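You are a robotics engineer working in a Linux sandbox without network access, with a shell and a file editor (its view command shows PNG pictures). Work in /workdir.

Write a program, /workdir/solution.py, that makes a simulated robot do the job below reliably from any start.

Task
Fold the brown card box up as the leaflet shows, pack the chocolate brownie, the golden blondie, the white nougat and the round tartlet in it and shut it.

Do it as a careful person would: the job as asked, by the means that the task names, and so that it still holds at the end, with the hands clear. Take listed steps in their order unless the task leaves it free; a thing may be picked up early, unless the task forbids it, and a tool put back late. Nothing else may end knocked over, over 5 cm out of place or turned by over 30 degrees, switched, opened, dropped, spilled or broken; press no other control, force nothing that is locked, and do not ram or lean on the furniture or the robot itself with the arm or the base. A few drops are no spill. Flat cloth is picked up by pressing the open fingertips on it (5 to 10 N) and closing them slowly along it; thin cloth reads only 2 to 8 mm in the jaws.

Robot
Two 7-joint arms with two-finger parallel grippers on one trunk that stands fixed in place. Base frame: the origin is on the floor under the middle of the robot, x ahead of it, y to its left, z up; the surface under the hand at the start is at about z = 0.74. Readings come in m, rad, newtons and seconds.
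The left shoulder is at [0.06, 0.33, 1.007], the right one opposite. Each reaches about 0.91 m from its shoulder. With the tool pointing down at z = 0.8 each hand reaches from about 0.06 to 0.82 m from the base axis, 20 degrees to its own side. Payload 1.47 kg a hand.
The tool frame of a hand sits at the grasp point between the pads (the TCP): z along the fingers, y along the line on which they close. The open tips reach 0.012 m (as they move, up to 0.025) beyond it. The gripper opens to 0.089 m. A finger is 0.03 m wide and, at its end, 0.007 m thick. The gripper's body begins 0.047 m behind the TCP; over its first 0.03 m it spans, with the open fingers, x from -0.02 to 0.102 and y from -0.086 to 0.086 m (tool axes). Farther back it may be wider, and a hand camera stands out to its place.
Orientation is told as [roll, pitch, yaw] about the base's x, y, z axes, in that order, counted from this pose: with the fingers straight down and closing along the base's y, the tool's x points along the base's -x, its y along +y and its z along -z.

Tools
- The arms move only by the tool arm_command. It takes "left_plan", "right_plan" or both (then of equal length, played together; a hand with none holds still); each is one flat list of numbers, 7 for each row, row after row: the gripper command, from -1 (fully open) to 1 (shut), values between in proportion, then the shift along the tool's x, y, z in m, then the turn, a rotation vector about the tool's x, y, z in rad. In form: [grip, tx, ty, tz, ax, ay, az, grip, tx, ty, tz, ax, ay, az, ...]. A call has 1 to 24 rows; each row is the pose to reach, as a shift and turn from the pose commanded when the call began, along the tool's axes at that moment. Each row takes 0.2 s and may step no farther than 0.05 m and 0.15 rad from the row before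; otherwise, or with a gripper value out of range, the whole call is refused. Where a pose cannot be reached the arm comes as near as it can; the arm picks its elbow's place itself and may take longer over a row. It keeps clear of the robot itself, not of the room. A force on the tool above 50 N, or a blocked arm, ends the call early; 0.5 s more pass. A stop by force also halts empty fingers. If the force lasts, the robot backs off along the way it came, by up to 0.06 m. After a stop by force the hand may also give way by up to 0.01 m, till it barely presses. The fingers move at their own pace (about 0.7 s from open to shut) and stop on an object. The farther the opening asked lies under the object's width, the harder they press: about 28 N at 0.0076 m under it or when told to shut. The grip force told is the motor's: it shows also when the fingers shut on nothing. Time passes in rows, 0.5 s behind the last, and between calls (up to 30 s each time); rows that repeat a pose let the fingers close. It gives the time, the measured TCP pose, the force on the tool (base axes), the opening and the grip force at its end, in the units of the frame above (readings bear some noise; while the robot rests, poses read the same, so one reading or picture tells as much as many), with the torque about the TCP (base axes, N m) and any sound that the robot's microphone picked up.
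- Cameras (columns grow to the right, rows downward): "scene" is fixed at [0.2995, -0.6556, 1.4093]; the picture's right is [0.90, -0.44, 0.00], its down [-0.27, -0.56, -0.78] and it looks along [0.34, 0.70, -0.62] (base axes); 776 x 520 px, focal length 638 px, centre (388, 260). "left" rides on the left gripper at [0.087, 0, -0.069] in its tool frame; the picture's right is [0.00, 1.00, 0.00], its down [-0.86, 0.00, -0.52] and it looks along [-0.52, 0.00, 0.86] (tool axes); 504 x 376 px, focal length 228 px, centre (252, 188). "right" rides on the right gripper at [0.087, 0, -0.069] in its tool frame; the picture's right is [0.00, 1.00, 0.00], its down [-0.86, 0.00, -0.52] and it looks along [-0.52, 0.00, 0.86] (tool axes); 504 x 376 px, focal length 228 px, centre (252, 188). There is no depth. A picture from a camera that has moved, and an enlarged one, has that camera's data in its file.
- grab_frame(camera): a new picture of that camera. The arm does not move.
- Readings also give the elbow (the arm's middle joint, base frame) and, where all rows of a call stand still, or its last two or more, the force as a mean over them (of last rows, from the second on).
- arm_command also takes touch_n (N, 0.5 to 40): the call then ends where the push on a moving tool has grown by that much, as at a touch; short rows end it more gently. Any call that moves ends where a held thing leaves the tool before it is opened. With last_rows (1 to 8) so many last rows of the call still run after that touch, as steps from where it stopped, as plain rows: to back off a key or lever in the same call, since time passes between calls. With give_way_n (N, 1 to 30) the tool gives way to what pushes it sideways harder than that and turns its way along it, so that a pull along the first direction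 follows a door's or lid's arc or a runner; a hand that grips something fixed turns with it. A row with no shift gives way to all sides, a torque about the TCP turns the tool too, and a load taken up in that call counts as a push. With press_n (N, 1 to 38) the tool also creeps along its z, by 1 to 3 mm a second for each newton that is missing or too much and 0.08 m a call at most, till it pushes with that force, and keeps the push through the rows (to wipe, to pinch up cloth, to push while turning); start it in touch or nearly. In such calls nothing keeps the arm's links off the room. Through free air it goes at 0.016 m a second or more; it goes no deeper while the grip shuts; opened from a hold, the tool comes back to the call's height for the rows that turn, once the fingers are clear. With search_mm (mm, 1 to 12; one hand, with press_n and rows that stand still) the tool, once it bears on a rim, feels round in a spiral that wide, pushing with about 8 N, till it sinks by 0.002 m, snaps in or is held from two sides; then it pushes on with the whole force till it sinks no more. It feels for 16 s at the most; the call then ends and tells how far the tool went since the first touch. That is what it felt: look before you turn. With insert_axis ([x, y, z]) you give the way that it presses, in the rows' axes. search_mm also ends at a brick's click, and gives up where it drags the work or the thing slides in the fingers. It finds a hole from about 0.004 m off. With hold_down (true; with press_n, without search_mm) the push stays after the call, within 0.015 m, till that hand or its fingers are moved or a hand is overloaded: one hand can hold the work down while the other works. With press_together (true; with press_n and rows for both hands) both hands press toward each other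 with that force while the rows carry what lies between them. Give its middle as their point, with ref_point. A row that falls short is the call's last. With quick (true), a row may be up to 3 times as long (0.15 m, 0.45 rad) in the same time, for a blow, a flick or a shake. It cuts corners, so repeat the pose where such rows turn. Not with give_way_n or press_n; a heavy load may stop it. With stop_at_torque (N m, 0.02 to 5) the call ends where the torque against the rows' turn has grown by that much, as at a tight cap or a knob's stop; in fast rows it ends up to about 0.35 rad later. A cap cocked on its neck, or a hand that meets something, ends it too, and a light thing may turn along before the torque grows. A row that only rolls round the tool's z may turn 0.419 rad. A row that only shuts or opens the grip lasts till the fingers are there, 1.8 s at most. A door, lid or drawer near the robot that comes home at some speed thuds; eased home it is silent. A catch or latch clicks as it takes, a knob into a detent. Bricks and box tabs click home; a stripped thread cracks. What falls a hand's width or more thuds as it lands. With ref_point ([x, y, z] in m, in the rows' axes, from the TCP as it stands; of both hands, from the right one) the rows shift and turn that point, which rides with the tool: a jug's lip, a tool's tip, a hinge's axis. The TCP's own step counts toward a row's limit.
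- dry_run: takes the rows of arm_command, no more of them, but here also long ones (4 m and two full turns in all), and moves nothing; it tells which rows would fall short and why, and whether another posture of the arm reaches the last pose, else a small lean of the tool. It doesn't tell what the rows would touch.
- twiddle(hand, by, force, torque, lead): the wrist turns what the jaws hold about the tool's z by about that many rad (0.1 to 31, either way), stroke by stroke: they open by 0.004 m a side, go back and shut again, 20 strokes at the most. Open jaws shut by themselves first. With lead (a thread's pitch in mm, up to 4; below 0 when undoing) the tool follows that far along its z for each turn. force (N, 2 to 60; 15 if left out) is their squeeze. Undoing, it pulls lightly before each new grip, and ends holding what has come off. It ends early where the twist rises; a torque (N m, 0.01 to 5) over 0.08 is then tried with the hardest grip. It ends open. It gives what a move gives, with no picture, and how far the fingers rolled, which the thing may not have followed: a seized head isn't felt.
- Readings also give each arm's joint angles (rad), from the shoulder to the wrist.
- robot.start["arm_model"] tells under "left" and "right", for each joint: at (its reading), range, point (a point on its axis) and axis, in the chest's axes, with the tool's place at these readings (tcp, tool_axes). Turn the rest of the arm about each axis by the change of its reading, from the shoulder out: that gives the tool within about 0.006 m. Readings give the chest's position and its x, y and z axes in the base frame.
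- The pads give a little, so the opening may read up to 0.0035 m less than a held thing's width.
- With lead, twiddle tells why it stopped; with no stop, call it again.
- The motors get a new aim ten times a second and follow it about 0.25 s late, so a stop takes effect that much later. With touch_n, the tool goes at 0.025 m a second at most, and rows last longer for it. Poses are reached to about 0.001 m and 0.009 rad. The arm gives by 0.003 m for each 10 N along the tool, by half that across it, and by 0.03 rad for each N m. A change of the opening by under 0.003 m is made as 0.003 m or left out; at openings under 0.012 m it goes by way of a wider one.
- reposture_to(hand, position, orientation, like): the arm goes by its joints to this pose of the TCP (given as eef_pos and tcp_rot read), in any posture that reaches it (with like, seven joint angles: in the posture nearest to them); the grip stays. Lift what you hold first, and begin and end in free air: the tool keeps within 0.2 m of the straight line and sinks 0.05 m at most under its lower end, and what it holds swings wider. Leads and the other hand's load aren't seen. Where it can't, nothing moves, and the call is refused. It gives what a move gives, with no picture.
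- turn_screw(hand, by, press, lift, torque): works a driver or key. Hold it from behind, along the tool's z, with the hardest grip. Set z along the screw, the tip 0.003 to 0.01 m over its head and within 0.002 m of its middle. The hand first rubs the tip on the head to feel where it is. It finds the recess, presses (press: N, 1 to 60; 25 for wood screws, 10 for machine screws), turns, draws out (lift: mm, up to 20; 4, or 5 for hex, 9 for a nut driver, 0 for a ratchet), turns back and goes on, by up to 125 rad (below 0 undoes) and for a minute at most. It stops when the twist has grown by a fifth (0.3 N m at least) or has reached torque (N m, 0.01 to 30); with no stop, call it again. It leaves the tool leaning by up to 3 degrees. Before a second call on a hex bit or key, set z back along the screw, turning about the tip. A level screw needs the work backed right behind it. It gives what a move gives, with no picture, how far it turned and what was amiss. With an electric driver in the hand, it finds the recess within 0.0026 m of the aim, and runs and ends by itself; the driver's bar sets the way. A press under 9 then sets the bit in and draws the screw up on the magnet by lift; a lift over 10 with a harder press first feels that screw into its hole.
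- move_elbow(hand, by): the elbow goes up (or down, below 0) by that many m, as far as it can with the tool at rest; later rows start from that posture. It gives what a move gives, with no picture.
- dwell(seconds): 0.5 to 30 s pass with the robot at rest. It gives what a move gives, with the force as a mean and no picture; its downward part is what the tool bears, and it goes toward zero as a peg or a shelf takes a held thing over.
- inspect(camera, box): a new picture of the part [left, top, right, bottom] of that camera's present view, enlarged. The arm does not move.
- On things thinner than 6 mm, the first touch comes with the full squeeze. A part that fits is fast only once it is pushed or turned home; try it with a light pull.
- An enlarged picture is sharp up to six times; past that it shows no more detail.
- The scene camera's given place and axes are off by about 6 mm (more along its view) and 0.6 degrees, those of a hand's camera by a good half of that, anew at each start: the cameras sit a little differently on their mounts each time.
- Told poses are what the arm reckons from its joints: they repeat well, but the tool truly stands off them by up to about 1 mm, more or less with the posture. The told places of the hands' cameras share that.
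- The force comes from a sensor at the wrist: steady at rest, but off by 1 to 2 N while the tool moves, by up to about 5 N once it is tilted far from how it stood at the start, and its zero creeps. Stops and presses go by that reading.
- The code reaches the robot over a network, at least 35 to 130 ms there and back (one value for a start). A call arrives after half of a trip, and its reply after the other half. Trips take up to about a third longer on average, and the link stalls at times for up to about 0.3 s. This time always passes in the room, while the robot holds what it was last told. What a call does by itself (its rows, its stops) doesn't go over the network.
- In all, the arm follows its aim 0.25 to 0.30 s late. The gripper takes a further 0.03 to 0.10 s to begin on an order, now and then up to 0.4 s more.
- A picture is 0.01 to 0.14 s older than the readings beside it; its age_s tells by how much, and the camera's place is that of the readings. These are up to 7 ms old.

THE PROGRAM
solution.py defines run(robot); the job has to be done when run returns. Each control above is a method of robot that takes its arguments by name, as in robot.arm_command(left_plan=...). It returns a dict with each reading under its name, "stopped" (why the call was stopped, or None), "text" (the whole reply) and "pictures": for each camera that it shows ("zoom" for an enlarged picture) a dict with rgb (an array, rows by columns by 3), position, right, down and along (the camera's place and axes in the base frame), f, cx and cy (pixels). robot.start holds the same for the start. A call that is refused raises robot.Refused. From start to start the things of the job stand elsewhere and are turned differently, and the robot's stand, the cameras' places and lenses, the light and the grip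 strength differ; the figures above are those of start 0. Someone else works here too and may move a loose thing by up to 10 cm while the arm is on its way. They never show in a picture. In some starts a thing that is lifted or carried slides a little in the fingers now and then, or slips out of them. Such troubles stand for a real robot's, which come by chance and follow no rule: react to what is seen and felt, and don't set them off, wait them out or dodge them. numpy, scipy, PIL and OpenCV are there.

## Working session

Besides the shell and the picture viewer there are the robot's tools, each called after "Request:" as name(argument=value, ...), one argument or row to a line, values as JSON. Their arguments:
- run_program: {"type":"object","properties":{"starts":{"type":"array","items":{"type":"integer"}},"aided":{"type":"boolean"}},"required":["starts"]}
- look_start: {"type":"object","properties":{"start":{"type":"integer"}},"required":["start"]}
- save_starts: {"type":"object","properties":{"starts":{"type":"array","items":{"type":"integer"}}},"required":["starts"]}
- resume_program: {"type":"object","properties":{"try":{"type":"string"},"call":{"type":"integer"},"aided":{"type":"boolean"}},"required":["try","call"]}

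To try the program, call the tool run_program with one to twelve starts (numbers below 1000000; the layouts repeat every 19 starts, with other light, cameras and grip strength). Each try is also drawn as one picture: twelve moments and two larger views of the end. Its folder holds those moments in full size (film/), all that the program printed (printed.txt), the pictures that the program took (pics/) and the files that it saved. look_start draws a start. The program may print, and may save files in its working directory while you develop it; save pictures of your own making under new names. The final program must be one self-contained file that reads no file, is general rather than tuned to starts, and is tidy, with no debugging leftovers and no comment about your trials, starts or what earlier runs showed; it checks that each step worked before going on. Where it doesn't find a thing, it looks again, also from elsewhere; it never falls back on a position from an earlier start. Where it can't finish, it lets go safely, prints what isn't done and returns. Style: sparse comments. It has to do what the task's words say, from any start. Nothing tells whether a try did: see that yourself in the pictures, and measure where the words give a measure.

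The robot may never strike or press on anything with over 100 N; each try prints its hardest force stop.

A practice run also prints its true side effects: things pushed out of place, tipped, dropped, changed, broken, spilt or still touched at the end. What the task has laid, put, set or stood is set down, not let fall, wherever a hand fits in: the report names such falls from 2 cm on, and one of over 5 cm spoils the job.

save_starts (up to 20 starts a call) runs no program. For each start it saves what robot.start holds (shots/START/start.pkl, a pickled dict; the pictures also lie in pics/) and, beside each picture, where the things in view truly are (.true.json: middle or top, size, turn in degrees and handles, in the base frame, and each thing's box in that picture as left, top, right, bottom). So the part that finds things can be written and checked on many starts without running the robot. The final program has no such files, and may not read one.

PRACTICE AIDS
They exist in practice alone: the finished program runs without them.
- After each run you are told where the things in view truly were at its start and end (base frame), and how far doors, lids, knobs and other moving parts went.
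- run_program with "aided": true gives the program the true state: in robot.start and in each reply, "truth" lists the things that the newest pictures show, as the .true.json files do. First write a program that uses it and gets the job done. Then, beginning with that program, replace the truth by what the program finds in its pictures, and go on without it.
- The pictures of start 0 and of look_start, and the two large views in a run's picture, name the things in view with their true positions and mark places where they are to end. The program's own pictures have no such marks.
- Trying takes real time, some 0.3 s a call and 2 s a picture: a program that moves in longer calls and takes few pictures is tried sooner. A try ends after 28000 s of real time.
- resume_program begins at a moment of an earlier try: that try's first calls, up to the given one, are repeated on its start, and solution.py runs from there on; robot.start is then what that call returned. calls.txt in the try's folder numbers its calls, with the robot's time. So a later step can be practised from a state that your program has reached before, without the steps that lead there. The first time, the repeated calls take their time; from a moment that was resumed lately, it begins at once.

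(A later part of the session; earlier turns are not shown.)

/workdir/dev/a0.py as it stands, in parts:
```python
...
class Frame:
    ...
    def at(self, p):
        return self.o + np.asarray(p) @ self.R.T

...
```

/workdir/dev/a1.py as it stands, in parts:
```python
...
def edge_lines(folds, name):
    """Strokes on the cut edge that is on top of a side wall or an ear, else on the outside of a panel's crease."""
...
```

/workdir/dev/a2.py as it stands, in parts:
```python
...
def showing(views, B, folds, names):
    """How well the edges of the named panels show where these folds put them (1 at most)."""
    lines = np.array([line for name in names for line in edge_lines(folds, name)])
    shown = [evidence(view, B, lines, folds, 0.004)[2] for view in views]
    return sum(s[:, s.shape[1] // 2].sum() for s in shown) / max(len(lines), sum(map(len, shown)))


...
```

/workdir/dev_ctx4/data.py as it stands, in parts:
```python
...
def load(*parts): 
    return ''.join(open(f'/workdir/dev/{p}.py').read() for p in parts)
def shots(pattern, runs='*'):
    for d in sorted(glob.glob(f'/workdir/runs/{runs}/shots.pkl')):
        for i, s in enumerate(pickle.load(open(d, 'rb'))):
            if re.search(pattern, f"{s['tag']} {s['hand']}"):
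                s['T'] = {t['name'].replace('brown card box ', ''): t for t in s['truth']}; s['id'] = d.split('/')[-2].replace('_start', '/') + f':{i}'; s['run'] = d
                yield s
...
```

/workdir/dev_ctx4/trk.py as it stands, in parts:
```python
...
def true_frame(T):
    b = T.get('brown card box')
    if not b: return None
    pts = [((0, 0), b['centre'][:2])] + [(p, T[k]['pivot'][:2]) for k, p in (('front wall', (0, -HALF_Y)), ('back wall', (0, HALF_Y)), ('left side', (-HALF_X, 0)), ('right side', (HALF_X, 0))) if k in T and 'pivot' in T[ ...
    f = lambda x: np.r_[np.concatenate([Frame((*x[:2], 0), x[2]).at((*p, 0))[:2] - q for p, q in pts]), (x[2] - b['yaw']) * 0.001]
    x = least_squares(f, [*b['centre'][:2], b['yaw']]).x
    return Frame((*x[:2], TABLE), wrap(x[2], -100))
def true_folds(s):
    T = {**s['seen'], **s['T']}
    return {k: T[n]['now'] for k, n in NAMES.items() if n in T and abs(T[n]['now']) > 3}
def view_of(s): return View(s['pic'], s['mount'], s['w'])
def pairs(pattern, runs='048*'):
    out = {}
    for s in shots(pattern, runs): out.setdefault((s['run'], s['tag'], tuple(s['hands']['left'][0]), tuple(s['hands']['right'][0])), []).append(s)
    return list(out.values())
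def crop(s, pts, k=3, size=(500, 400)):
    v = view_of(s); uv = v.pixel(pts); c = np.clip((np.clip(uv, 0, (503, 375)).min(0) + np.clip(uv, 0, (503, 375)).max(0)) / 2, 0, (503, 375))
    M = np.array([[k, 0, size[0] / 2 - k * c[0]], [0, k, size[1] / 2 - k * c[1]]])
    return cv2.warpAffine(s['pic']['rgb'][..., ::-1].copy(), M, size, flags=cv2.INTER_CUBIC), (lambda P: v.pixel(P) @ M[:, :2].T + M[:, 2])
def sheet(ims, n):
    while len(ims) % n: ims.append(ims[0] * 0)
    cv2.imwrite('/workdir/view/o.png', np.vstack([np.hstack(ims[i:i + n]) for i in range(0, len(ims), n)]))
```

```bash
cd /workdir && cat dev/a6.py dev/a7.py dev/dbg.py
```

```text
# Back wall, lid wings and tuck flap: the left hand tips the tray up, the right one bends each flap

REST = 45


def lid_axes(back, lid):
    """The lid's crease, the way along the lid and its inward normal."""
    hinge, way, _, normal = unfold({'back': back, 'lid': lid})['lid']
    return hinge, way, normal


def slanted(out, along, slant):
    """Tool axes for a pinch on a flap, the hand's back turned from the flap's way toward `along`."""
    back, camera = out * cos(slant) + along * sin(slant), along * cos(slant) - out * sin(slant)
    return np.column_stack([camera, np.cross(-back, camera), -back])


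def on_front(B, w=0.0, off=0.0):
    R = lean_to(-X, 30) @ upright(0)
    return B.pose(vec(-0.03, 0.003 - HALF_Y, 0.018) - R[:, 2] * off, R, w)


def on_wing(B, side, back, fold, w=0.0, off=0.0):
    o, along, inward = lid_axes(back, 0)
    out = side * X * cos(fold) + inward * sin(fold)
    R = slanted(out, along, 45)
    return B.pose(o + side * LID_X * X + along * 0.092 + out * 0.021 - R[:, 2] * off, R, w)


def on_tuck(B, back, fold, w=0.0, off=0.0):
    o, along, inward = lid_axes(back, 0)
    out = along * cos(fold) + inward * sin(fold)
    R = slanted(out, X, 25)
    return B.pose(o + along * LID + out * 0.016 - R[:, 2] * off, R, w)


class Tray:
    """The tray in the left hand. Its state: x and y of the front wall's foot, yaw, and how far it is tipped forward."""

    def __init__(self, g, B):
        self.g, self.state = g, vec(*B.at(TOE)[:2], B.yaw, 0)

    def frame(self):
        x, y, yaw, tip = self.state
        return pinned(TOE, (x, y, TABLE), yaw, tip)

    def carry(self, goal, right=None, start=(), end=()):
        """Move the tray while the right hand, on a flap, takes its folds from `start` to `end`."""
        a, b = np.r_[self.state, start], np.r_[goal, end]
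        ways = {'left': [], 'right': []} if right else {'left': []}
        for t in shares(max(2, math.ceil(np.abs((b - a) / (0.02, 0.02, 5, 5, 5, 5)[:len(a)]).max()))):
            now = a + (b - a) * t
            self.state = now[:4]
            ways['left'].append(on_front(self.frame()))
            if right:
                ways['right'].append(right(self.frame(), *now[4:]))
        self.g.go(ways)
        if not 0.005 < self.g.width('left') < 0.014:
            raise Failed('the tray is not held')

    def pinch(self, at):
        g, F = self.g, self.frame()
        p, R, w = at(F, 0.08, 0.06)
        g.travel(right=(p + Z * 0.03, R, w))
        g.move('right', (p, R, w), at(F, 0.08, 0), step=0.025)
        g.move('right', *[at(F, w, 0) for w in (0.065, 0.05, 0.035, 0.02, 0)], STAY, STAY, STAY)
        if not 0.0015 < g.width('right') < 0.006:
            raise Failed('a flap of the lid is not in the fingers')

    def unpinch(self, at):
        F = self.frame()
        self.g.move('right', at(F, 0.03, 0), STAY, STAY, at(F, 0.03, 0.09))
        self.g.shift('right', Z * 0.06)

    def bend_wing(self, side):
        wing = lambda F, fold: on_wing(F, side, REST, fold)
        self.carry(self.state, wing, [10], [95])
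        crease_in(self.g)
        self.carry(self.state, wing, [95], [57])
        self.unpinch(lambda F, w, off: on_wing(F, side, REST, 57, w, off))


def bend_flaps(g, B):
    x, y = max(B.edge + 0.04, min(0.42, B.far - 0.4)), min(-0.15, B.side - 0.1)
    view_box(g, B)
    g.settle(right=PARKED['right'])
    approach(g, B, lambda: dict(left=on_front(B, 0.035, 0.11)), ['left'])
    g.move('left', on_front(B, 0.035), step=0.02)
    g.move('left', on_front(B), STAY, STAY, STAY)
    tray, first = Tray(g, B), (min(x + 0.03, max(x, B.far - 0.4)), y, -115)
    tray.carry((*first, 0))
    tray.carry((*first, 45))
    tray.pinch(lambda F, w, off: on_wing(F, 1, -3, 10, w, off))
    back_wall = lambda F, back: on_wing(F, 1, back, 10)
    tray.carry((*first, 0), back_wall, [-3], [90])
    crease_in(g)
    tray.carry((x, y, -100, 30), back_wall, [90], [REST])
    tray.bend_wing(1)
    tray.carry((x, -0.25, -85, 38))
    tray.pinch(lambda F, w, off: on_wing(F, -1, REST, 10, w, off))
    tray.bend_wing(-1)
    last = (x, min(y, -0.18), -95)
    tray.carry((*last, 40))
    tray.pinch(lambda F, w, off: on_tuck(F, REST, 5, w, off))
    tray.carry((*last, 10), on_tuck, [REST, 5], [REST, 75])
    tray.carry((*last, 0), on_tuck, [REST, 75], [42, 120])
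    crease_in(g)
    tray.carry((*last, 0), on_tuck, [42, 120], [42, 70])
    tray.unpinch(lambda F, w, off: on_tuck(F, 42, 70, w, off))
    tray.carry((min(x, max(0.42, B.edge + 0.005)), *last[1:], 0))
    B.put(tray.frame().o, last[2])
    B.folds.update({'back': 40, 'tuck': 70, ('wing', -1): 54, ('wing', 1): 54})
    g.move('left', on_front(B, 0.03), STAY, STAY, on_front(B, 0.03, 0.09))
    g.settle(right=PARKED['right'])
    B.floor = floor_view(view_box(g, B, ['left'])[0], B)
    return True


# Packing

PLACES = dict(zip(BAKES, ((0.034, 0.033), (-0.034, 0.033), (0.034, -0.027), (-0.034, -0.027))))
GRASP, GRIP = lean_to(-Y, 15) @ upright(90), (0, 0, 0.006)


def grasp_frame(F, name, others):
    """The bake's frame, turned so that the fingers keep clear of its neighbours and the arm reaches it."""
    size, is_round, _ = BAKES[name]
    easy = heading(F.o[:2] - SHOULDER['left']) - 90

    def merit(G):
        room = [norm((G.at((s * (size / 2 + 0.012), 0, 0)) - p)[:2]) for s in (-1, 1) for p in others]
        return min(room + [0.055]) - 0.00005 * abs(G.yaw - easy)

    return max((Frame(F.o, wrap(F.yaw + a, easy, 180)) for a in range(0, 180, 15 if is_round else 90)), key=merit)


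def hover_over(g, B, name):
    F, others = B.bakes[name], []
    for _ in range(6):
        G = grasp_frame(F, name, others)
        g.travel(left=G.pose((0, 0, 0.07), GRASP, OPEN))
        view = g.look('left')
        F, fit = max((spot_bake(view, name, F.o, 0.12, foot) for foot in (BOARD, FLOOR)), key=lambda found: found[1])
        if fit < 0.55:
            F = find_bake(g, name)
            continue
        others = [N.o for N, fit in (spot_bake(view, n, F.o, 0.08, F.o[2]) for n in BAKES if n != name)
                  if fit > 0.5 and norm(N.o - F.o) > 0.04]
        B.bakes[name] = grasp_frame(F, name, others)
        if norm((F.o - G.o)[:2]) < 0.012 and abs(B.bakes[name].yaw - G.yaw) < 20:
            return B.bakes[name]
    raise Failed(f'the {name} cannot be made out from near by')


def reach_round(g, B, name):
    """Set the open fingers down on both sides of a bake and feel for the board; gives the bake's frame on what it lies on."""
    w = BAKES[name][0] + 0.018
    for _ in range(4):
        F = hover_over(g, B, name)
        F.o[2] = BOARD
        g.move('left', F.pose((0, 0, 0.045), GRASP, w), STAY, STAY, F.pose((0, 0, 0.036), GRASP, w), step=0.015)
        if not g.move('left', F.pose((0, 0, 0.008), GRASP, w), step=0.004, touch_n=3):
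            if not g.move('left', F.pose((0, 0, 0), GRASP, w), step=0.001, touch_n=3):
                F.o[2] = FLOOR
            g.move('left', F.pose(GRIP, GRASP, w))
            G, fit = spot_bake(g.look('left'), name, F.o, 0.008, F.o[2])
            if fit > 0.3 and norm(G.o - F.o) < 0.006:
                return F
        g.shift('left', Z * 0.06, step=0.015)
    raise Failed(f'the fingers do not get round the {name}')


def pack_bake(g, B, name):
    h, size, place = 'left', BAKES[name][0], vec(*PLACES[name], 0)
    F, w, R = reach_round(g, B, name), size - 0.007, lean_to(-np.sign(place[0]) * X, 6) @ GRASP
    g.move(h, *[F.pose(GRIP, GRASP, v) for v in np.linspace(size + 0.01, w, 5)], STAY, STAY)
    with suppress(Failed):
        g.move(h, F.pose((0, 0, 0.02), GRASP, w), F.pose((0, 0, TABLE + 0.066 - F.o[2]), GRASP, w), step=0.012, holding=True)
        g.move(h, *g.swing(h, B.pose((-0.14, place[1], 0.068), R, w)), B.pose(place + 0.068 * Z, R, w), STAY, holding=True)
    with suppress(Failed):
        g.shift(h, Z * (B.pose(0.014 * Z, R, w)[0] - g.cmd[h][0]), step=0.005, touch_n=4, holding=True)
    B.bakes[name] = Frame((*(g.pose(h)[0] + g.pose(h)[1][:, 2] * tip_reach(w))[:2], FLOOR), split(g.pose(h)[1])[1] - 90)
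    g.move(h, (None, None, size + 0.005), STAY, STAY)
    g.shift(h, -0.075 * g.cmd[h][1][:, 2], step=0.015)
    floor = floor_view(view_box(g, B, [h])[0], B)
    at = landed(B.floor, floor)
    if at is None:
        return False
    B.bakes[name].o[:2] = B.at(at)[:2]
    if norm(at - place) > 0.018:
        return False
    B.floor = floor
    return True


# Shutting

LID_EDGES = [('wing', -1), ('wing', 1), 'tuck']


def astride(B, side, back, lid, w, rise=0.0):
    """A hand over the lid's side edge: its inner fingertip on the lid, the outer one beside the wing."""
    o, along, inward = lid_axes(back, lid)
    touch = o + along * LID - Z * 0.015 if back + lid < 90 else o + along * (LID - 0.02)
    R = lean_to(side * X, 38) @ upright(90 - 10 * side)
    return B.pose(touch - inward * CARD / 2 + vec(side * 0.047, 0.015, rise), R, w, -side * X)


def before_front(B, y, z):
    R = lean_to(-Y, 40) @ upright(90)
    return B.pose(vec(0.02, y, z) - R[:, 0] * HALF_FINGER, R, 0.078)


def raise_lid(g, B):
    approach(g, B, lambda: dict(left=before_front(B, -0.11, 0.12), right=astride(B, 1, 30, 0, 0.08, 0.13)))
    g.go({'left': [before_front(B, -0.095, 0.04), before_front(B, -0.079, 0.04)], 'right': [astride(B, 1, 30, 0, 0.08)]}, step=0.02)
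    g.move('right', *[astride(B, 1, 30 + 60 * t, 8 * t, 0.08) for t in np.linspace(0, 1, 10)])
    g.move('right', *[astride(B, 1, 90, a, 0.08) for a in range(12, 45, 4)])
    crease_in(g)
    g.move('right', *[astride(B, 1, 90, a, 0.08) for a in (40, 36)])
    B.folds.update(back=88, lid=36)


def wings_in(g, B):
    view_box(g, B)
    raise_lid(g, B)
    p, R, w = astride(B, -1, 90, 36, 0.08)
    g.move('left', before_front(B, -0.11, 0.06), B.pose((-0.15, -0.14, 0.1), lean_to(-X - Y, 25) @ upright(90), 0.08),
           (p + B.R @ (-0.03, 0.02, 0.04), R, w))
    g.move('left', astride(B, -1, 90, 36, 0.08), step=0.015)

    def both(*steps):
        g.go({h: [(p + g.give(h, B.R @ X * -side * push), R, w)
                  for lid, opening, push in steps for p, R, w in [astride(B, side, 90, lid, opening)]]
              for side, h in HAND_OF.items()})

    both(*[(36, w, push) for w, push in ((0.072, 0), (0.064, 1), (0.058, 2), (0.053, 4), (0.048, 6), (0.048, 6), (0.048, 6))],
         *[(a, 0.048, 6) for a in np.linspace(37, 70, 16)])
    crease_in(g)
    both((70, 0.052, 3), (70, 0.058, 0), (70, 0.064, 0))
    g.go({h: [(g.cmd[h][0] + B.R @ (side * 0.03, 0, 0.1), None, None)] for side, h in HAND_OF.items()}, step=0.02)
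    B.put(B.at(-0.02 * Y), B.yaw)
    B.folds.update({'back': 91, 'lid': 68, ('wing', -1): 87, ('wing', 1): 87})
    return gauge(view_box(g, B), B, 'lid', range(40, 92), LID_EDGES) > 60


def behind_back(B, gap, z):
    return B.pose((0, HALF_Y + CARD / 2 + HALF_FINGER + gap, z), lean_to(X, 5) @ upright(90), 0.07)


def over_tuck(B, lid, ahead, rise=0.0):
    """The left hand over the lid's front edge: one fingertip on the lid, the other before the tuck."""
    o, along, _ = lid_axes(90, lid)
    tip = o + along * LID + vec(0, 0.0185 - ahead, rise + CARD / 2 + 0.0185 * along[2] / along[1])
    return B.pose(tip, lean_to(-Y, 40) @ upright(0), 0.026, Y)


def tuck_in(g, B):
    approach(g, B, lambda: dict(right=behind_back(B, 0.02, 0.15), left=over_tuck(B, 70, 0.06, 0.08)))
    stop = behind_back(B, -0.001, 0.015)
    g.go({'right': [behind_back(B, 0.02, 0.015), stop], 'left': [over_tuck(B, 68, 0.06, 0.004)]}, step=0.02)
    g.move('left', over_tuck(B, 68, 0.02, 0.004), step=0.008)
    g.stiffly(left=over_tuck(B, 70, -0.005), right=stop)
    lead = g.cmd['left'][0] - over_tuck(B, 70, -0.005)[0]
    g.move('left', *[(over_tuck(B, a, -0.005)[0] + lead, None, None) for a in (73, 76, 78)], step=0.004)
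    g.go({'left': [over_tuck(B, 78, 0.012, 0.002), over_tuck(B, 78, 0.015, 0.04)], 'right': [behind_back(B, 0.02, 0.015)]}, step=0.008)
    g.rise()
    B.folds.update(lid=77, tuck=96)
    return gauge(view_box(g, B), B, 'lid', range(60, 92), LID_EDGES) > 74


def press_lid(g, B):
    on_top = lambda z: B.pose((0, -0.048, z), lean_to(-Y, 30) @ upright(0), 0)
    g.settle(right=PARKED['right'])
    approach(g, B, lambda: dict(left=on_top(0.13)), ['left'])
    g.move('left', on_top(0.085))
    zero = g.force('left')
    g.move('left', on_top(0.052), step=0.005)
    g.bear('left', -10 * Z, zero)
    crease_in(g)
    let_go(g, 'left')
    B.folds.update(lid=89, tuck=91)
    views = view_box(g, B)
    return gauge(views, B, 'lid', range(70, 94), LID_EDGES) > 86 and showing(views, B, B.folds, ['rim']) > 0.3


def front_wall(g, B):
    return raise_front(g, B) and roll_front(g, B)


def lay_out(g, B):
    survey(g, B)
    bring(g, B)
    calibrate(g, B)
    return True


def finish(g, B):
    g.settle(**PARKED)
    return True


STEPS = [('laying the blank out', 1, lay_out),
         ('raising the right wall', 2, raise_side, 1),
         ('raising the left wall', 2, raise_side, -1),
         ('folding the left ears in', 2, fold_ears, -1),
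         ('folding the right ears in', 2, fold_ears, 1),
         ('locking the front wall', 1, front_wall),
         ('bending the lid up', 1, bend_flaps),
         *[(f'packing the {name}', 3, pack_bake, name) for name in BAKES],
         ('guiding the wings in', 1, wings_in),
         ('tucking the lid in', 2, tuck_in),
         ('pressing the lid down', 2, press_lid),
         ('taking the hands away', 1, finish)]


def run(robot):
    g, B = Rig(robot), Box()
    for i, (title, tries, step, *args) in list(enumerate(STEPS))[begin(g, B):]:
        mark(g, B, i, title)
        if i > LAST:
            break
        for _ in range(tries):
            try:
                if verdict(step(g, B, *args)):
                    break
                why = 'it does not hold'
            except (Failed, robot.Refused) as error:
                why = error
                print('FAIL', why, file=TRACE)
                g.withdraw()
        else:
            print(f'Not done: {title} ({why}) and what follows it.')
            break
    mark(g, B, 99, 'end')


import pickle, inspect, json
np.set_printoptions(precision=4, suppress=True, linewidth=200)
SEEN, ANG, SHOTS, DBG = {}, {}, [], dict(n=0, step=0, B=None)
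try: TRACE = open('trace.txt', 'w', buffering=1)
except OSError: TRACE = open('/dev/null', 'w')
NAMES = {'front': 'front wall', 'rim': 'wall top', 'inner': 'inner wall', 'back': 'back wall', 'lid': 'lid', 'tuck': 'lid flap'}
for s_, n_ in ((-1, 'left'), (1, 'right')):
    NAMES.update({('side', s_): n_ + ' side', ('wing', s_): n_ + ' lid wing', ('ear', s_, -1): n_ + ' front ear', ('ear', s_, 1): n_ + ' back ear'})
def truth(r):
    T = {t['name'].replace('brown card box ', ''): t for t in r.get('truth', [])}
    SEEN.update(T); return T
def true_frame(T):
    b = T.get('brown card box')
    if not b: return None
    pts = [((0, 0), b['centre'][:2])] + [(p, T[k]['pivot'][:2]) for k, p in (('front wall', (0, -HALF_Y)), ('back wall', (0, HALF_Y)), ('left side', (-HALF_X, 0)), ('right side', (HALF_X, 0))) if k in T and 'pivot' in T[k]]
    f = lambda x: np.r_[np.concatenate([Frame((*x[:2], 0), x[2]).at((*p, 0))[:2] - q for p, q in pts]), (x[2] - b['yaw']) * 0.001]
    x = least_squares(f, [*b['centre'][:2], b['yaw']]).x
    return Frame((*x[:2], TABLE), wrap(x[2], -100))
def where():
    st = [f for f in inspect.stack(0) if f.function not in ('where', 'note', 'call', 'go', 'move', 'shift', 'travel', 'look', 'wait', '<lambda>', '<genexpr>', '<listcomp>', 'run', 'look_kept', 'locate', 'settle', 'reposture', 'rise') and f.filename.endswith('solution.py')]
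    return '<'.join(f'{f.function}:{f.lineno}' for f in st[:2])
def changes(T, every=False):
    out = []
    for k, v in sorted(T.items()):
        if 'now' in v and abs(v['now'] - (0 if every else ANG.get(k, 0))) > 1.5:
            out.append(f"{''.join(w[0] for w in k.split()) if ' ' in k else k}={v['now']:.0f}")
            if not every: ANG[k] = v['now']
        elif not every and (k in BAKES or k == 'brown card box') and 'centre' in v:
            now = np.r_[v['centre'], v['yaw'] * 0.001, v['tilt'] * 0.001]
            if k in ANG and np.abs(now - ANG[k]).max() > 0.0015: out.append(f"{k.split()[-1]}{v['centre']}{v['yaw']:.0f}/{v['tilt']}".replace(' ', ''))
            if k not in ANG or np.abs(now - ANG[k]).max() > 0.0015: ANG[k] = now
    return ' '.join(out)
class Spy:
    def __init__(s, robot): s.r = robot; s.start = robot.start; s.Refused = robot.Refused; truth(robot.start)
    def __getattr__(s, name):
        def call(**k):
            r = getattr(s.r, name)(**k); DBG['n'] += 1; T = truth(r); DBG['reply'] = r
            if name != 'grab_frame':
                R = DBG['B'].R if DBG['B'] else np.eye(3); t = f"{DBG['n']} {where()} {changes(T)}"
                for h in HANDS:
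                    F = np.array(r[h + '_ft_force']) @ R; q = np.array(r[h + '_joint angles'])
                    if np.abs(F).max() > 1.5 or r[h + '_grip_force'] > 0.7: t += f" |{h[0]}{np.round(F).astype(int).tolist()} w{r[h + '_grip_width']*1000:.1f} g{r[h + '_grip_force']:.1f}".replace(', ', ',')
                    if min((q - (-3.05, -2.02, -3.05, -0.05, -3.05, -1.66, -3.05)).min(), ((3.05, 2.06, 3.05, 3.16, 3.05, 3.1, 3.05) - q).min()) < 0.06: t += f" LIM{h[0]}{np.round(q, 1).tolist()}".replace(', ', ',')
                odd = [l[:150] for l in r['text'].split(chr(10)) if any(w in l for w in ('short', 'reach', 'heard'))] + [(r['stopped'] or '')[:90]] * bool(r['stopped'])
                print(t, *(['!!'] + odd) * bool(odd), file=TRACE)
            return r
        return call
_init = Rig.__init__
Rig.__init__ = lambda g, robot: _init(g, Spy(robot))
def look_kept(g, h):
    r = g.robot.grab_frame(camera=h); B = DBG['B']
    SHOTS.append(dict(tag=f"{DBG['step']} {where()}", hand=h, pic={k: (np.array(v) if k == 'rgb' else v) for k, v in r['pictures'][h].items()}, truth=r.get('truth', []), w=g.width(h), mount=g.mount[h],
                      B=(B.o, B.yaw, dict(B.folds)), seen=dict(SEEN), hands={k: (*g.pose(k), g.width(k)) for k in HANDS}, n=DBG['n']))
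    return View(r['pictures'][h], g.mount[h], g.width(h))
Rig.look = look_kept
def now_true(n):
    T = {t['name'].replace('brown card box ', ''): t for s in SHOTS[-n:] for t in s['truth']}
    return T, true_frame(T)
_locate = locate
def locate(views, B):
    F, fit = _locate(views, B); T, G = now_true(len(views))
    if G:
        print('   locate', where(), 'off %.1f' % (apart(F, B) * 1000), 'err', np.round(G.local(F.o)[:2] * 1000, 1), round(F.yaw - G.yaw, 1), 'f%.2f' % fit, file=TRACE)
        if apart(F, G) > 0.005 or fit < 0.4: print('   WRONG locate', round(apart(F, G) * 1000), round(fit, 2), file=TRACE)
    return F, fit
_gauge = gauge
def gauge(views, B, name, *a):
    angle = _gauge(views, B, name, *a); true = SEEN[NAMES[name]]['now']
    print('   gauge', NAMES[name], angle, 'true %.0f' % true, file=TRACE)
    if abs(angle - true) > (4 if name == 'lid' else 6): print('   WRONG gauge', NAMES[name], angle, round(true), file=TRACE)
    return angle
_landed = landed
def landed(*a):
    at = _landed(*a); name = list(BAKES)[DBG['step'] - 7]; true = DBG['B'].local(SEEN[name]['centre'])
    print('   landed', at if at is None else np.round(at * 1000), 'true', np.round(true * 1000), file=TRACE)
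    if CHEAT and (at is None) != (np.abs(true[:2]).max() > 0.07): print('   CHEAT landed', file=TRACE); return true if at is None else None
    return at
_spot = spot_bake
def spot_bake(view, name, middle, half, *a):
    F, fit = _spot(view, name, middle, half, *a)
    if half < 0.01:
        true = np.array(SEEN[name]['centre']); off = norm((true - middle)[:2])
        print('   bottom f%.2f' % fit, 'seen %.1f' % (norm(F.o - middle) * 1000), 'true %.1f' % (off * 1000), file=TRACE)
        if CHEAT and (off < 0.005) != (fit > 0.3 and norm(F.o - middle) < 0.005): print('   CHEAT bottom', file=TRACE); return Frame((*true[:2], F.o[2]), F.yaw), 1
    return F, fit
def verdict(ok):
    if not ok: print('FAIL check', file=TRACE)
    return ok
CHEAT = False
def mark(g, B, i, title):
    DBG.update(step=i, B=B); b = SEEN.get('brown card box', {})
    print(f"== {i} {title} call {DBG['n']} t={g.last['clock']:.0f}", changes(SEEN, True), b.get('centre'), b.get('yaw'), file=TRACE)
    print('JOINTS', *[np.round(g.last[h + '_joint angles'], 1).tolist() for h in HANDS], file=TRACE)
    state = dict(i=i, n=DBG['n'], clock=g.last['clock'], B=[*B.o, B.yaw], folds=repr(B.folds), room=[B.edge, B.far, B.side], mount={h: list(m) for h, m in g.mount.items()}, w={h: g.cmd[h][2] for h in HANDS}, bakes={n: [*F.o, F.yaw] for n, F in B.bakes.items()})
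    print('STATE', json.dumps(state, default=float), file=TRACE)
    pickle.dump(SHOTS, open('shots.pkl', 'wb'))
    if i == 99: print('t=%.0f' % g.last['clock'], changes(SEEN, True), *[np.round(B.local(SEEN[n]['centre']) * 1000).astype(int).tolist() for n in BAKES if n in SEEN])
def begin(g, B):
    DBG['B'] = B
    if not RESUME: return 0
    S = min(RESUME, key=lambda S: np.abs(np.array(S['key']) - np.r_[g.pose('left')[0], g.pose('right')[0]]).sum() if 'key' in S else abs(S['clock'] - g.last['clock']))
    B.put(S['B'][:3], S['B'][3]); B.folds = eval(S['folds']); B.edge, B.far, B.side = S['room']; g.mount = {h: np.array(m) for h, m in S['mount'].items()}; DBG['n'] = S['n']
    for h in HANDS: g.cmd[h][2] = S['w'][h]
    B.bakes = {n: Frame(v[:3], v[3]) for n, v in S['bakes'].items()}
    if 7 <= S['i'] <= 10: B.floor = floor_view(g.look('left'), B)
    return S['i']
RESUME, LAST = [], 99
```

View /workdir/start0/pics/000_scene.png

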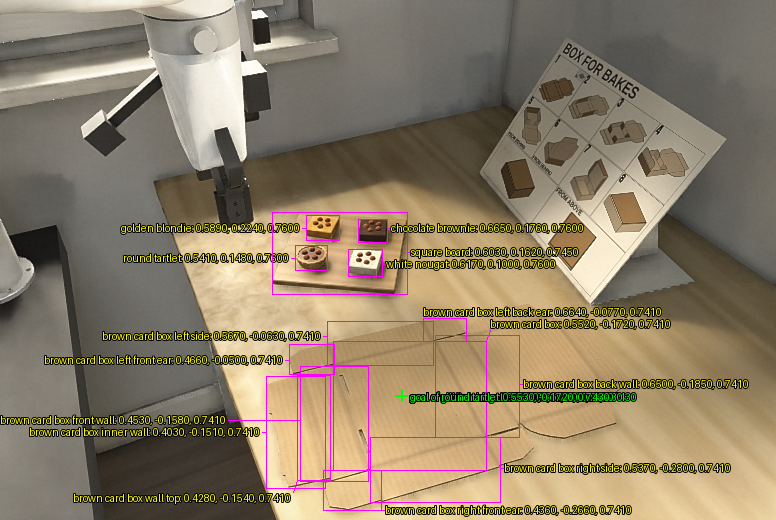

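```bash
cd /workdir && ls view/ | head -50; ls runs | tail -20; cat dev/trk.py dev/showi.py /tmp/g2.py /tmp/g3.py; cat dev/smoke.py
```

```text
all0.png
all1.png
o.png
o1.png
048_start8
049_start0
049_start12
049_start2
049_start4
049_start8
050_start0
050_start12
050_start4
050_start8
051_start4
052_start1
052_start10
052_start12
052_start16
052_start2
052_start4
052_start6
052_start9
053_start6
from data import *
exec(load('a0','a1','a2','a3'))
NAMES = {'front': 'front wall', 'rim': 'wall top', 'inner': 'inner wall', 'back': 'back wall', 'lid': 'lid', 'tuck': 'lid flap'}
for s_, n_ in ((-1, 'left'), (1, 'right')):
    NAMES.update({('side', s_): n_ + ' side', ('wing', s_): n_ + ' lid wing', ('ear', s_, -1): n_ + ' front ear', ('ear', s_, 1): n_ + ' back ear'})
def true_frame(T):
    b = T.get('brown card box')
    if not b: return None
    pts = [((0, 0), b['centre'][:2])] + [(p, T[k]['pivot'][:2]) for k, p in (('front wall', (0, -HALF_Y)), ('back wall', (0, HALF_Y)), ('left side', (-HALF_X, 0)), ('right side', (HALF_X, 0))) if k in T and 'pivot' in T[k]]
    f = lambda x: np.r_[np.concatenate([Frame((*x[:2], 0), x[2]).at((*p, 0))[:2] - q for p, q in pts]), (x[2] - b['yaw']) * 0.001]
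    x = least_squares(f, [*b['centre'][:2], b['yaw']]).x
    return Frame((*x[:2], TABLE), wrap(x[2], -100))
def true_folds(s):
    T = {**s['seen'], **s['T']}
    return {k: T[n]['now'] for k, n in NAMES.items() if n in T and abs(T[n]['now']) > 3}
def view_of(s): return View(s['pic'], s['mount'], s['w'])
def pairs(pattern, runs='048*'):
    out = {}
    for s in shots(pattern, runs): out.setdefault((s['run'], s['tag'], tuple(s['hands']['left'][0]), tuple(s['hands']['right'][0])), []).append(s)
    return list(out.values())
def crop(s, pts, k=3, size=(500, 400)):
    v = view_of(s); uv = v.pixel(pts); c = np.clip((np.clip(uv, 0, (503, 375)).min(0) + np.clip(uv, 0, (503, 375)).max(0)) / 2, 0, (503, 375))
    M = np.array([[k, 0, size[0] / 2 - k * c[0]], [0, k, size[1] / 2 - k * c[1]]])
    return cv2.warpAffine(s['pic']['rgb'][..., ::-1].copy(), M, size, flags=cv2.INTER_CUBIC), (lambda P: v.pixel(P) @ M[:, :2].T + M[:, 2])
def sheet(ims, n):
    while len(ims) % n: ims.append(ims[0] * 0)
    cv2.imwrite('/workdir/view/o.png', np.vstack([np.hstack(ims[i:i + n]) for i in range(0, len(ims), n)]))
"""showi.py cols scale run_dir idx..."""
import sys, pickle, cv2, numpy as np
n, k, d = int(sys.argv[1]), float(sys.argv[2]), sys.argv[3]
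S = pickle.load(open(d + '/shots.pkl', 'rb')); ims = []
for i in map(int, sys.argv[4:]):
    s = S[i]; im = cv2.resize(s['pic']['rgb'][..., ::-1], (int(504 * k), int(376 * k)), interpolation=cv2.INTER_AREA if k < 1 else cv2.INTER_CUBIC)
    cv2.putText(im, f"{i} {s['tag'][:34]} {s['hand'][0]}", (4, 14), 0, 0.45, (0, 0, 255), 1); ims.append(im)
while len(ims) % n: ims.append(ims[0] * 0)
cv2.imwrite('/workdir/view/o.png', np.vstack([np.hstack(ims[i:i + n]) for i in range(0, len(ims), n)]))
import sys; sys.path.insert(0,'/workdir/dev')
from trk import *
exec(open('/workdir/dev/a4.py').read())
P=pairs(r'view_box',sys.argv[1] if len(sys.argv)>1 else '050*')
rng=np.random.default_rng(0)
def nominal(s):
    f=dict(s['B'][2]); st=int(s['tag'].split()[0])
    for k in f:
        if k[0]=='side' and st<5: f[k]=82
        if k[0]=='ear': f[k]=(87 if st<5 else 90) if k[2]<0 else (95 if 'lid' not in f else 90)
    return f
for pr in P:
    vs=[view_of(s) for s in pr]; s=pr[-1]; T={**pr[0]['T'],**pr[-1]['T']}; G=true_frame(T); folds=nominal(s)
    if 'pack_bake' in s['tag'] and not s['tag'].startswith('10'): continue
    B=Frame(*s['B'][:2]); B.folds=folds
    B.put(B.at(-0.02*Y*("wings_in:117" in s["tag"])),B.yaw); t0=time.time(); F,fit=locate(vs,B); t1=time.time()
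    t=f"{s['id']:9s} {s['tag'].split()[0]:2s} {len(vs)} near {G.local(F.o)[:2]*1000} {F.yaw-G.yaw:.1f} f{fit:.2f} |"
    for k in range(2):
        C=Frame(G.o+(*rng.uniform(-.08,.08,2),0),G.yaw+rng.uniform(-25,25)); C.folds=folds
        n,fn=refine(vs,C,folds); F,fit=locate(vs,C)
        t+=f" {apart(F,G)*1000:.1f} f{fit:.2f}({fn:.2f})"
    wrong=max(fit for d in ((0.02,0),(-0.02,0),(0,0.02),(0,-0.02),(0,0.045),(0,-0.045),(0.03,0.03)) for F,fit in [refine(vs,Frame(G.at((*d,0)),G.yaw),folds)] if apart(F,G)>0.006)
    t+=f" wrong {wrong:.2f}"
    for name in folds:
        if name[0] in('side','ear') and int(s['tag'].split()[0])<5:
            F.folds=dict(folds); t+=f" {name[0][0]}{gauge(vs,F,name,range(14,100,2) if name[0]=='side' else range(10,125,3))}"
    if 'lid' in folds: F.folds=dict(folds); t+=f" lid {gauge(vs,F,'lid',range(40,94),[('wing', -1), ('wing', 1), 'tuck'])}/{T['lid']['now']:.0f}"
    print(t)
print(t1-t0,time.time()-t1)
import sys; sys.path.insert(0,'/workdir/dev')
from trk import *
P=pairs(sys.argv[2],sys.argv[1]); ims=[]
for pr in P:
    s=pr[-1]; T={**s["seen"],**pr[0]['T'],**pr[-1]['T']}; G=true_frame(T); folds=true_folds(s)
    for q in pr:
        im,px=crop(q,G.at([(0,0,0.06)]),float(sys.argv[3]) if len(sys.argv)>3 else 2.2,(500,380)); v=view_of(q)
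        L,N,sh=evidence(v,G,box_lines(folds),folds,0.004)
        for l,e in zip(L,sh[:,7:14].max(1)):
            a,b=px(G.at([l[:3]-l[3:6]*0.002,l[:3]+l[3:6]*0.002])); cv2.line(im,tuple(a.astype(int)),tuple(b.astype(int)),(0,int(255*e),int(255*(1-e))),2)
        cv2.putText(im,q['id'],(4,14),0,0.5,(0,0,255),1); ims.append(im)
sheet(ims[:9],3)
"""plumbing test: runs every step of solution.py on a stand-in robot with stored pictures; vision runs but is overridden"""
import pickle, numpy as np, traceback, os, warnings, sys
warnings.simplefilter('ignore'); os.chdir('/tmp')
G = {'__name__': 's'}; exec(compile(open('/workdir/solution.py').read(), 'solution.py', 'exec'), G)
Rot, DOWN = G['Rot'], G['DOWN']; SH = pickle.load(open('/workdir/runs/048_start16/shots.pkl', 'rb'))
class Robot:
    class Refused(Exception): pass
    def __init__(s):
        s.start = dict(pickle.load(open('/workdir/shots/16/start.pkl', 'rb'))); s.start['truth'] = list(SH[-1]['seen'].values()); s.r = dict(s.start, stopped=None, text='heard: click')
    def put(s, h, p, R): s.r[h + '_eef_pos'] = list(p); s.r[h + '_tcp_rot'] = Rot.from_matrix(R @ DOWN).as_euler('xyz')
    def arm_command(s, **k):
        for h in ('left', 'right'):
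            if h + '_plan' in k:
                P = np.reshape(k[h + '_plan'], (-1, 7)); assert 1 <= len(P) <= 24
                d = np.diff(np.vstack([np.zeros(7), P]), axis=0); assert np.linalg.norm(d[:, 1:4], axis=1).max() <= 0.05
                R = Rot.from_euler('xyz', s.r[h + '_tcp_rot']).as_matrix() @ DOWN
                s.put(h, s.r[h + '_eef_pos'] + R @ P[-1, 1:4], R @ Rot.from_rotvec(P[-1, 4:]).as_matrix())
                s.r[h + '_grip_width'] = max(0.008 if h == 'left' else 0.003, (1 - P[-1, 0]) / 2 * 0.0888); s.r[h + '_grip_force'] = 3
                s.r[h + '_ft_force'] = np.random.normal(0, 9, 3)
        return dict(s.r)
    def dwell(s, seconds): return dict(s.r)
    def reposture_to(s, hand, position, orientation, like): s.r[hand + '_eef_pos'] = position; s.r[hand + '_tcp_rot'] = orientation; return dict(s.r)
    def grab_frame(s, camera): return dict(s.r, pictures={camera: SH[5 + (camera == 'right')]['pic']})
def wrap(name, result):
    f = G[name]
    def h(*a, **k):
        r = f(*a, **k); return result(r, *a)
    G[name] = h
wrap('refine', lambda r, views, B, *a: (G['Frame'](B.o, B.yaw), 1)); wrap('locate', lambda r, views, B: (G['Frame'](B.o, B.yaw), 1))
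wrap('spot_bake', lambda r, view, name, middle, half, *a: (G['Frame']((*middle[:2], r[0].o[2]), 0) if half < 0.2 else r[0], 1))
G['CHEAT'] = False; G['bring'] = lambda g, B: None
robot = Robot(); g, B = G['Rig'](robot), G['Box']()
if 'begin' in G: G['begin'](g, B)
for i, (title, tries, step, *args) in enumerate(G['STEPS']):
    try:
        if 'mark' in G: G['mark'](g, B, i, title)
        print(i, step(g, B, *args), end='; ')
    except G['Failed'] as e: print(i, 'Failed', e, end='; '); g.withdraw()
    except Exception: print(i, traceback.format_exc()[-500:])
if 'mark' in G: G['mark'](g, B, 99, 'end')
```

```bash
cd /workdir && grep -nE "^==|gauge|locate|FAIL|WRONG" runs/052_start10/trace.txt | cut -c1-200 | tail -22; python3 - <<'E'
import pickle
S=pickle.load(open('/workdir/runs/052_start10/shots.pkl','rb'))
for i,s in enumerate(S[-10:],len(S)-10): print(i,s['tag'],s['hand'])
E
cat dev/data.py
```

```text
100:== 2 raising the left wall call 107 t=158 rs=82 [0.563, -0.131, 0.742] -96.0
127:   locate view_box:663<raise_side:855 off 1.3 err [-0.5 -0.8] -0.1 f0.84
128:   gauge left side 80 true 81
129:== 3 folding the left ears in call 135 t=208 ls=81 rs=82 [0.563, -0.131, 0.742] -96.0
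155:   locate view_box:663<fold_ears:887 off 3.4 err [ 0.1 -0.7] -0.3 f0.77
156:   gauge left side 80 true 81
157:   gauge left front ear 88 true 86
158:   gauge left back ear 94 true 95
159:== 4 folding the right ears in call 162 t=272 lbe=95 lfe=86 ls=81 rs=82 [0.564, -0.131, 0.742] -96.0
184:   locate view_box:663<fold_ears:887 off 0.3 err [ 0.3 -0.3] -0.0 f0.72
185:   gauge right side 80 true 82
186:   gauge right front ear 10 true 87
187:   WRONG gauge right front ear 10 87
188:   gauge right back ear 94 true 96
189:FAIL check
207:   locate view_box:663<fold_ears:887 off 1.3 err [ 0.4 -0.5] -0.3 f0.70
208:   gauge right side 80 true 82
209:   gauge right front ear 10 true 88
210:   WRONG gauge right front ear 10 88
211:   gauge right back ear 94 true 96
212:FAIL check
213:== 99 end call 209 t=376 lbe=95 lfe=86 ls=81 rbe=96 rfe=88 rs=82 [0.564, -0.131, 0.742] -97.0
22 3 view_box:662<fold_ears:887 left
23 3 view_box:662<fold_ears:887 right
24 4 approach:680<fold_ears:881 left
25 4 approach:680<fold_ears:881 right
26 4 view_box:662<fold_ears:887 left
27 4 view_box:662<fold_ears:887 right
28 4 approach:680<fold_ears:881 left
29 4 approach:680<fold_ears:881 right
30 4 view_box:662<fold_ears:887 left
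31 4 view_box:662<fold_ears:887 right
import pickle, glob, json, time, sys, os, re
import numpy as np
np.set_printoptions(precision=2, suppress=True, linewidth=200)
def load(*parts): 
    return ''.join(open(f'/workdir/dev/{p}.py').read() for p in parts)
def shots(pattern, runs='*'):
    for d in sorted(glob.glob(f'/workdir/runs/{runs}/shots.pkl')):
        for i, s in enumerate(pickle.load(open(d, 'rb'))):
            if re.search(pattern, f"{s['tag']} {s['hand']}"):
                s['T'] = {t['name'].replace('brown card box ', ''): t for t in s['truth']}; s['id'] = d.split('/')[-2].replace('_start', '/') + f':{i}'; s['run'] = d
                yield s
def starts(h):
    for s in range(19):
        r = pickle.load(open(f'/workdir/shots/{s}/start.pkl', 'rb'))
        yield dict(id=f's{s}', pic=r['pictures'][h], T={t['name']: t for t in json.load(open(f'/workdir/shots/{s}/pics/000_{h}.true.json'))['things']})
N = ['chocolate brownie', 'golden blondie', 'white nougat', 'round tartlet']
```

```bash
cd /workdir && cat > /tmp/e1.py <<'E'
import sys; sys.path.insert(0,'/workdir/dev')
from trk import *
P=pairs(r'^4 view_box','052_start10')
pr=P[0]; s=pr[-1]; T={**s["seen"],**pr[0]['T'],**pr[-1]['T']}; G=true_frame(T); folds=true_folds(s)
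vs=[view_of(q) for q in pr]
for a in range(10,125,6):
    print(a, [round(showing([v],G,{**folds,('ear',1,-1):a},[('ear',1,-1)]),2) for v in vs], round(showing(vs,G,{**folds,('ear',1,-1):a},[('ear',1,-1)]),2))
ims=[]
for q in pr:
    im,px=crop(q,G.at([(0.07,-0.07,0.04)]),4.5,(600,480)); 
    for a,c in ((87,(0,255,0)),(10,(0,0,255))):
        for l in edge_lines({**folds,('ear',1,-1):a},('ear',1,-1)):
            cv2.circle(im,tuple(px(G.at(l[:3])).astype(int)),2,c,-1)
    ims.append(im)
sheet(ims,2)
E
python3 /tmp/e1.py
```

```text
10 [np.float64(0.0), np.float64(0.14)] 0.09
16 [np.float64(0.0), np.float64(0.0)] 0.0
22 [np.float64(0.0), np.float64(0.0)] 0.0
28 [np.float64(0.0), np.float64(0.0)] 0.0
34 [np.float64(0.0), np.float64(0.01)] 0.01
40 [np.float64(0.01), np.float64(0.02)] 0.02
46 [np.float64(0.0), np.float64(0.0)] 0.0
52 [np.float64(0.0), np.float64(0.03)] 0.02
58 [np.float64(0.0), np.float64(0.01)] 0.01
64 [np.float64(0.0), np.float64(0.0)] 0.0
70 [np.float64(0.01), np.float64(0.0)] 0.01
76 [np.float64(0.15), np.float64(0.05)] 0.1
82 [np.float64(0.34), np.float64(0.38)] 0.36
88 [np.float64(0.18), np.float64(0.39)] 0.29
94 [np.float64(0.02), np.float64(0.05)] 0.04
100 [np.float64(0.0), np.float64(0.0)] 0.0
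106 [np.float64(0.01), np.float64(0.0)] 0.01
112 [np.float64(0.06), np.float64(0.0)] 0.03
118 [np.float64(0.04), np.float64(0.0)] 0.02
124 [np.float64(0.02), np.float64(0.0)] 0.01
```

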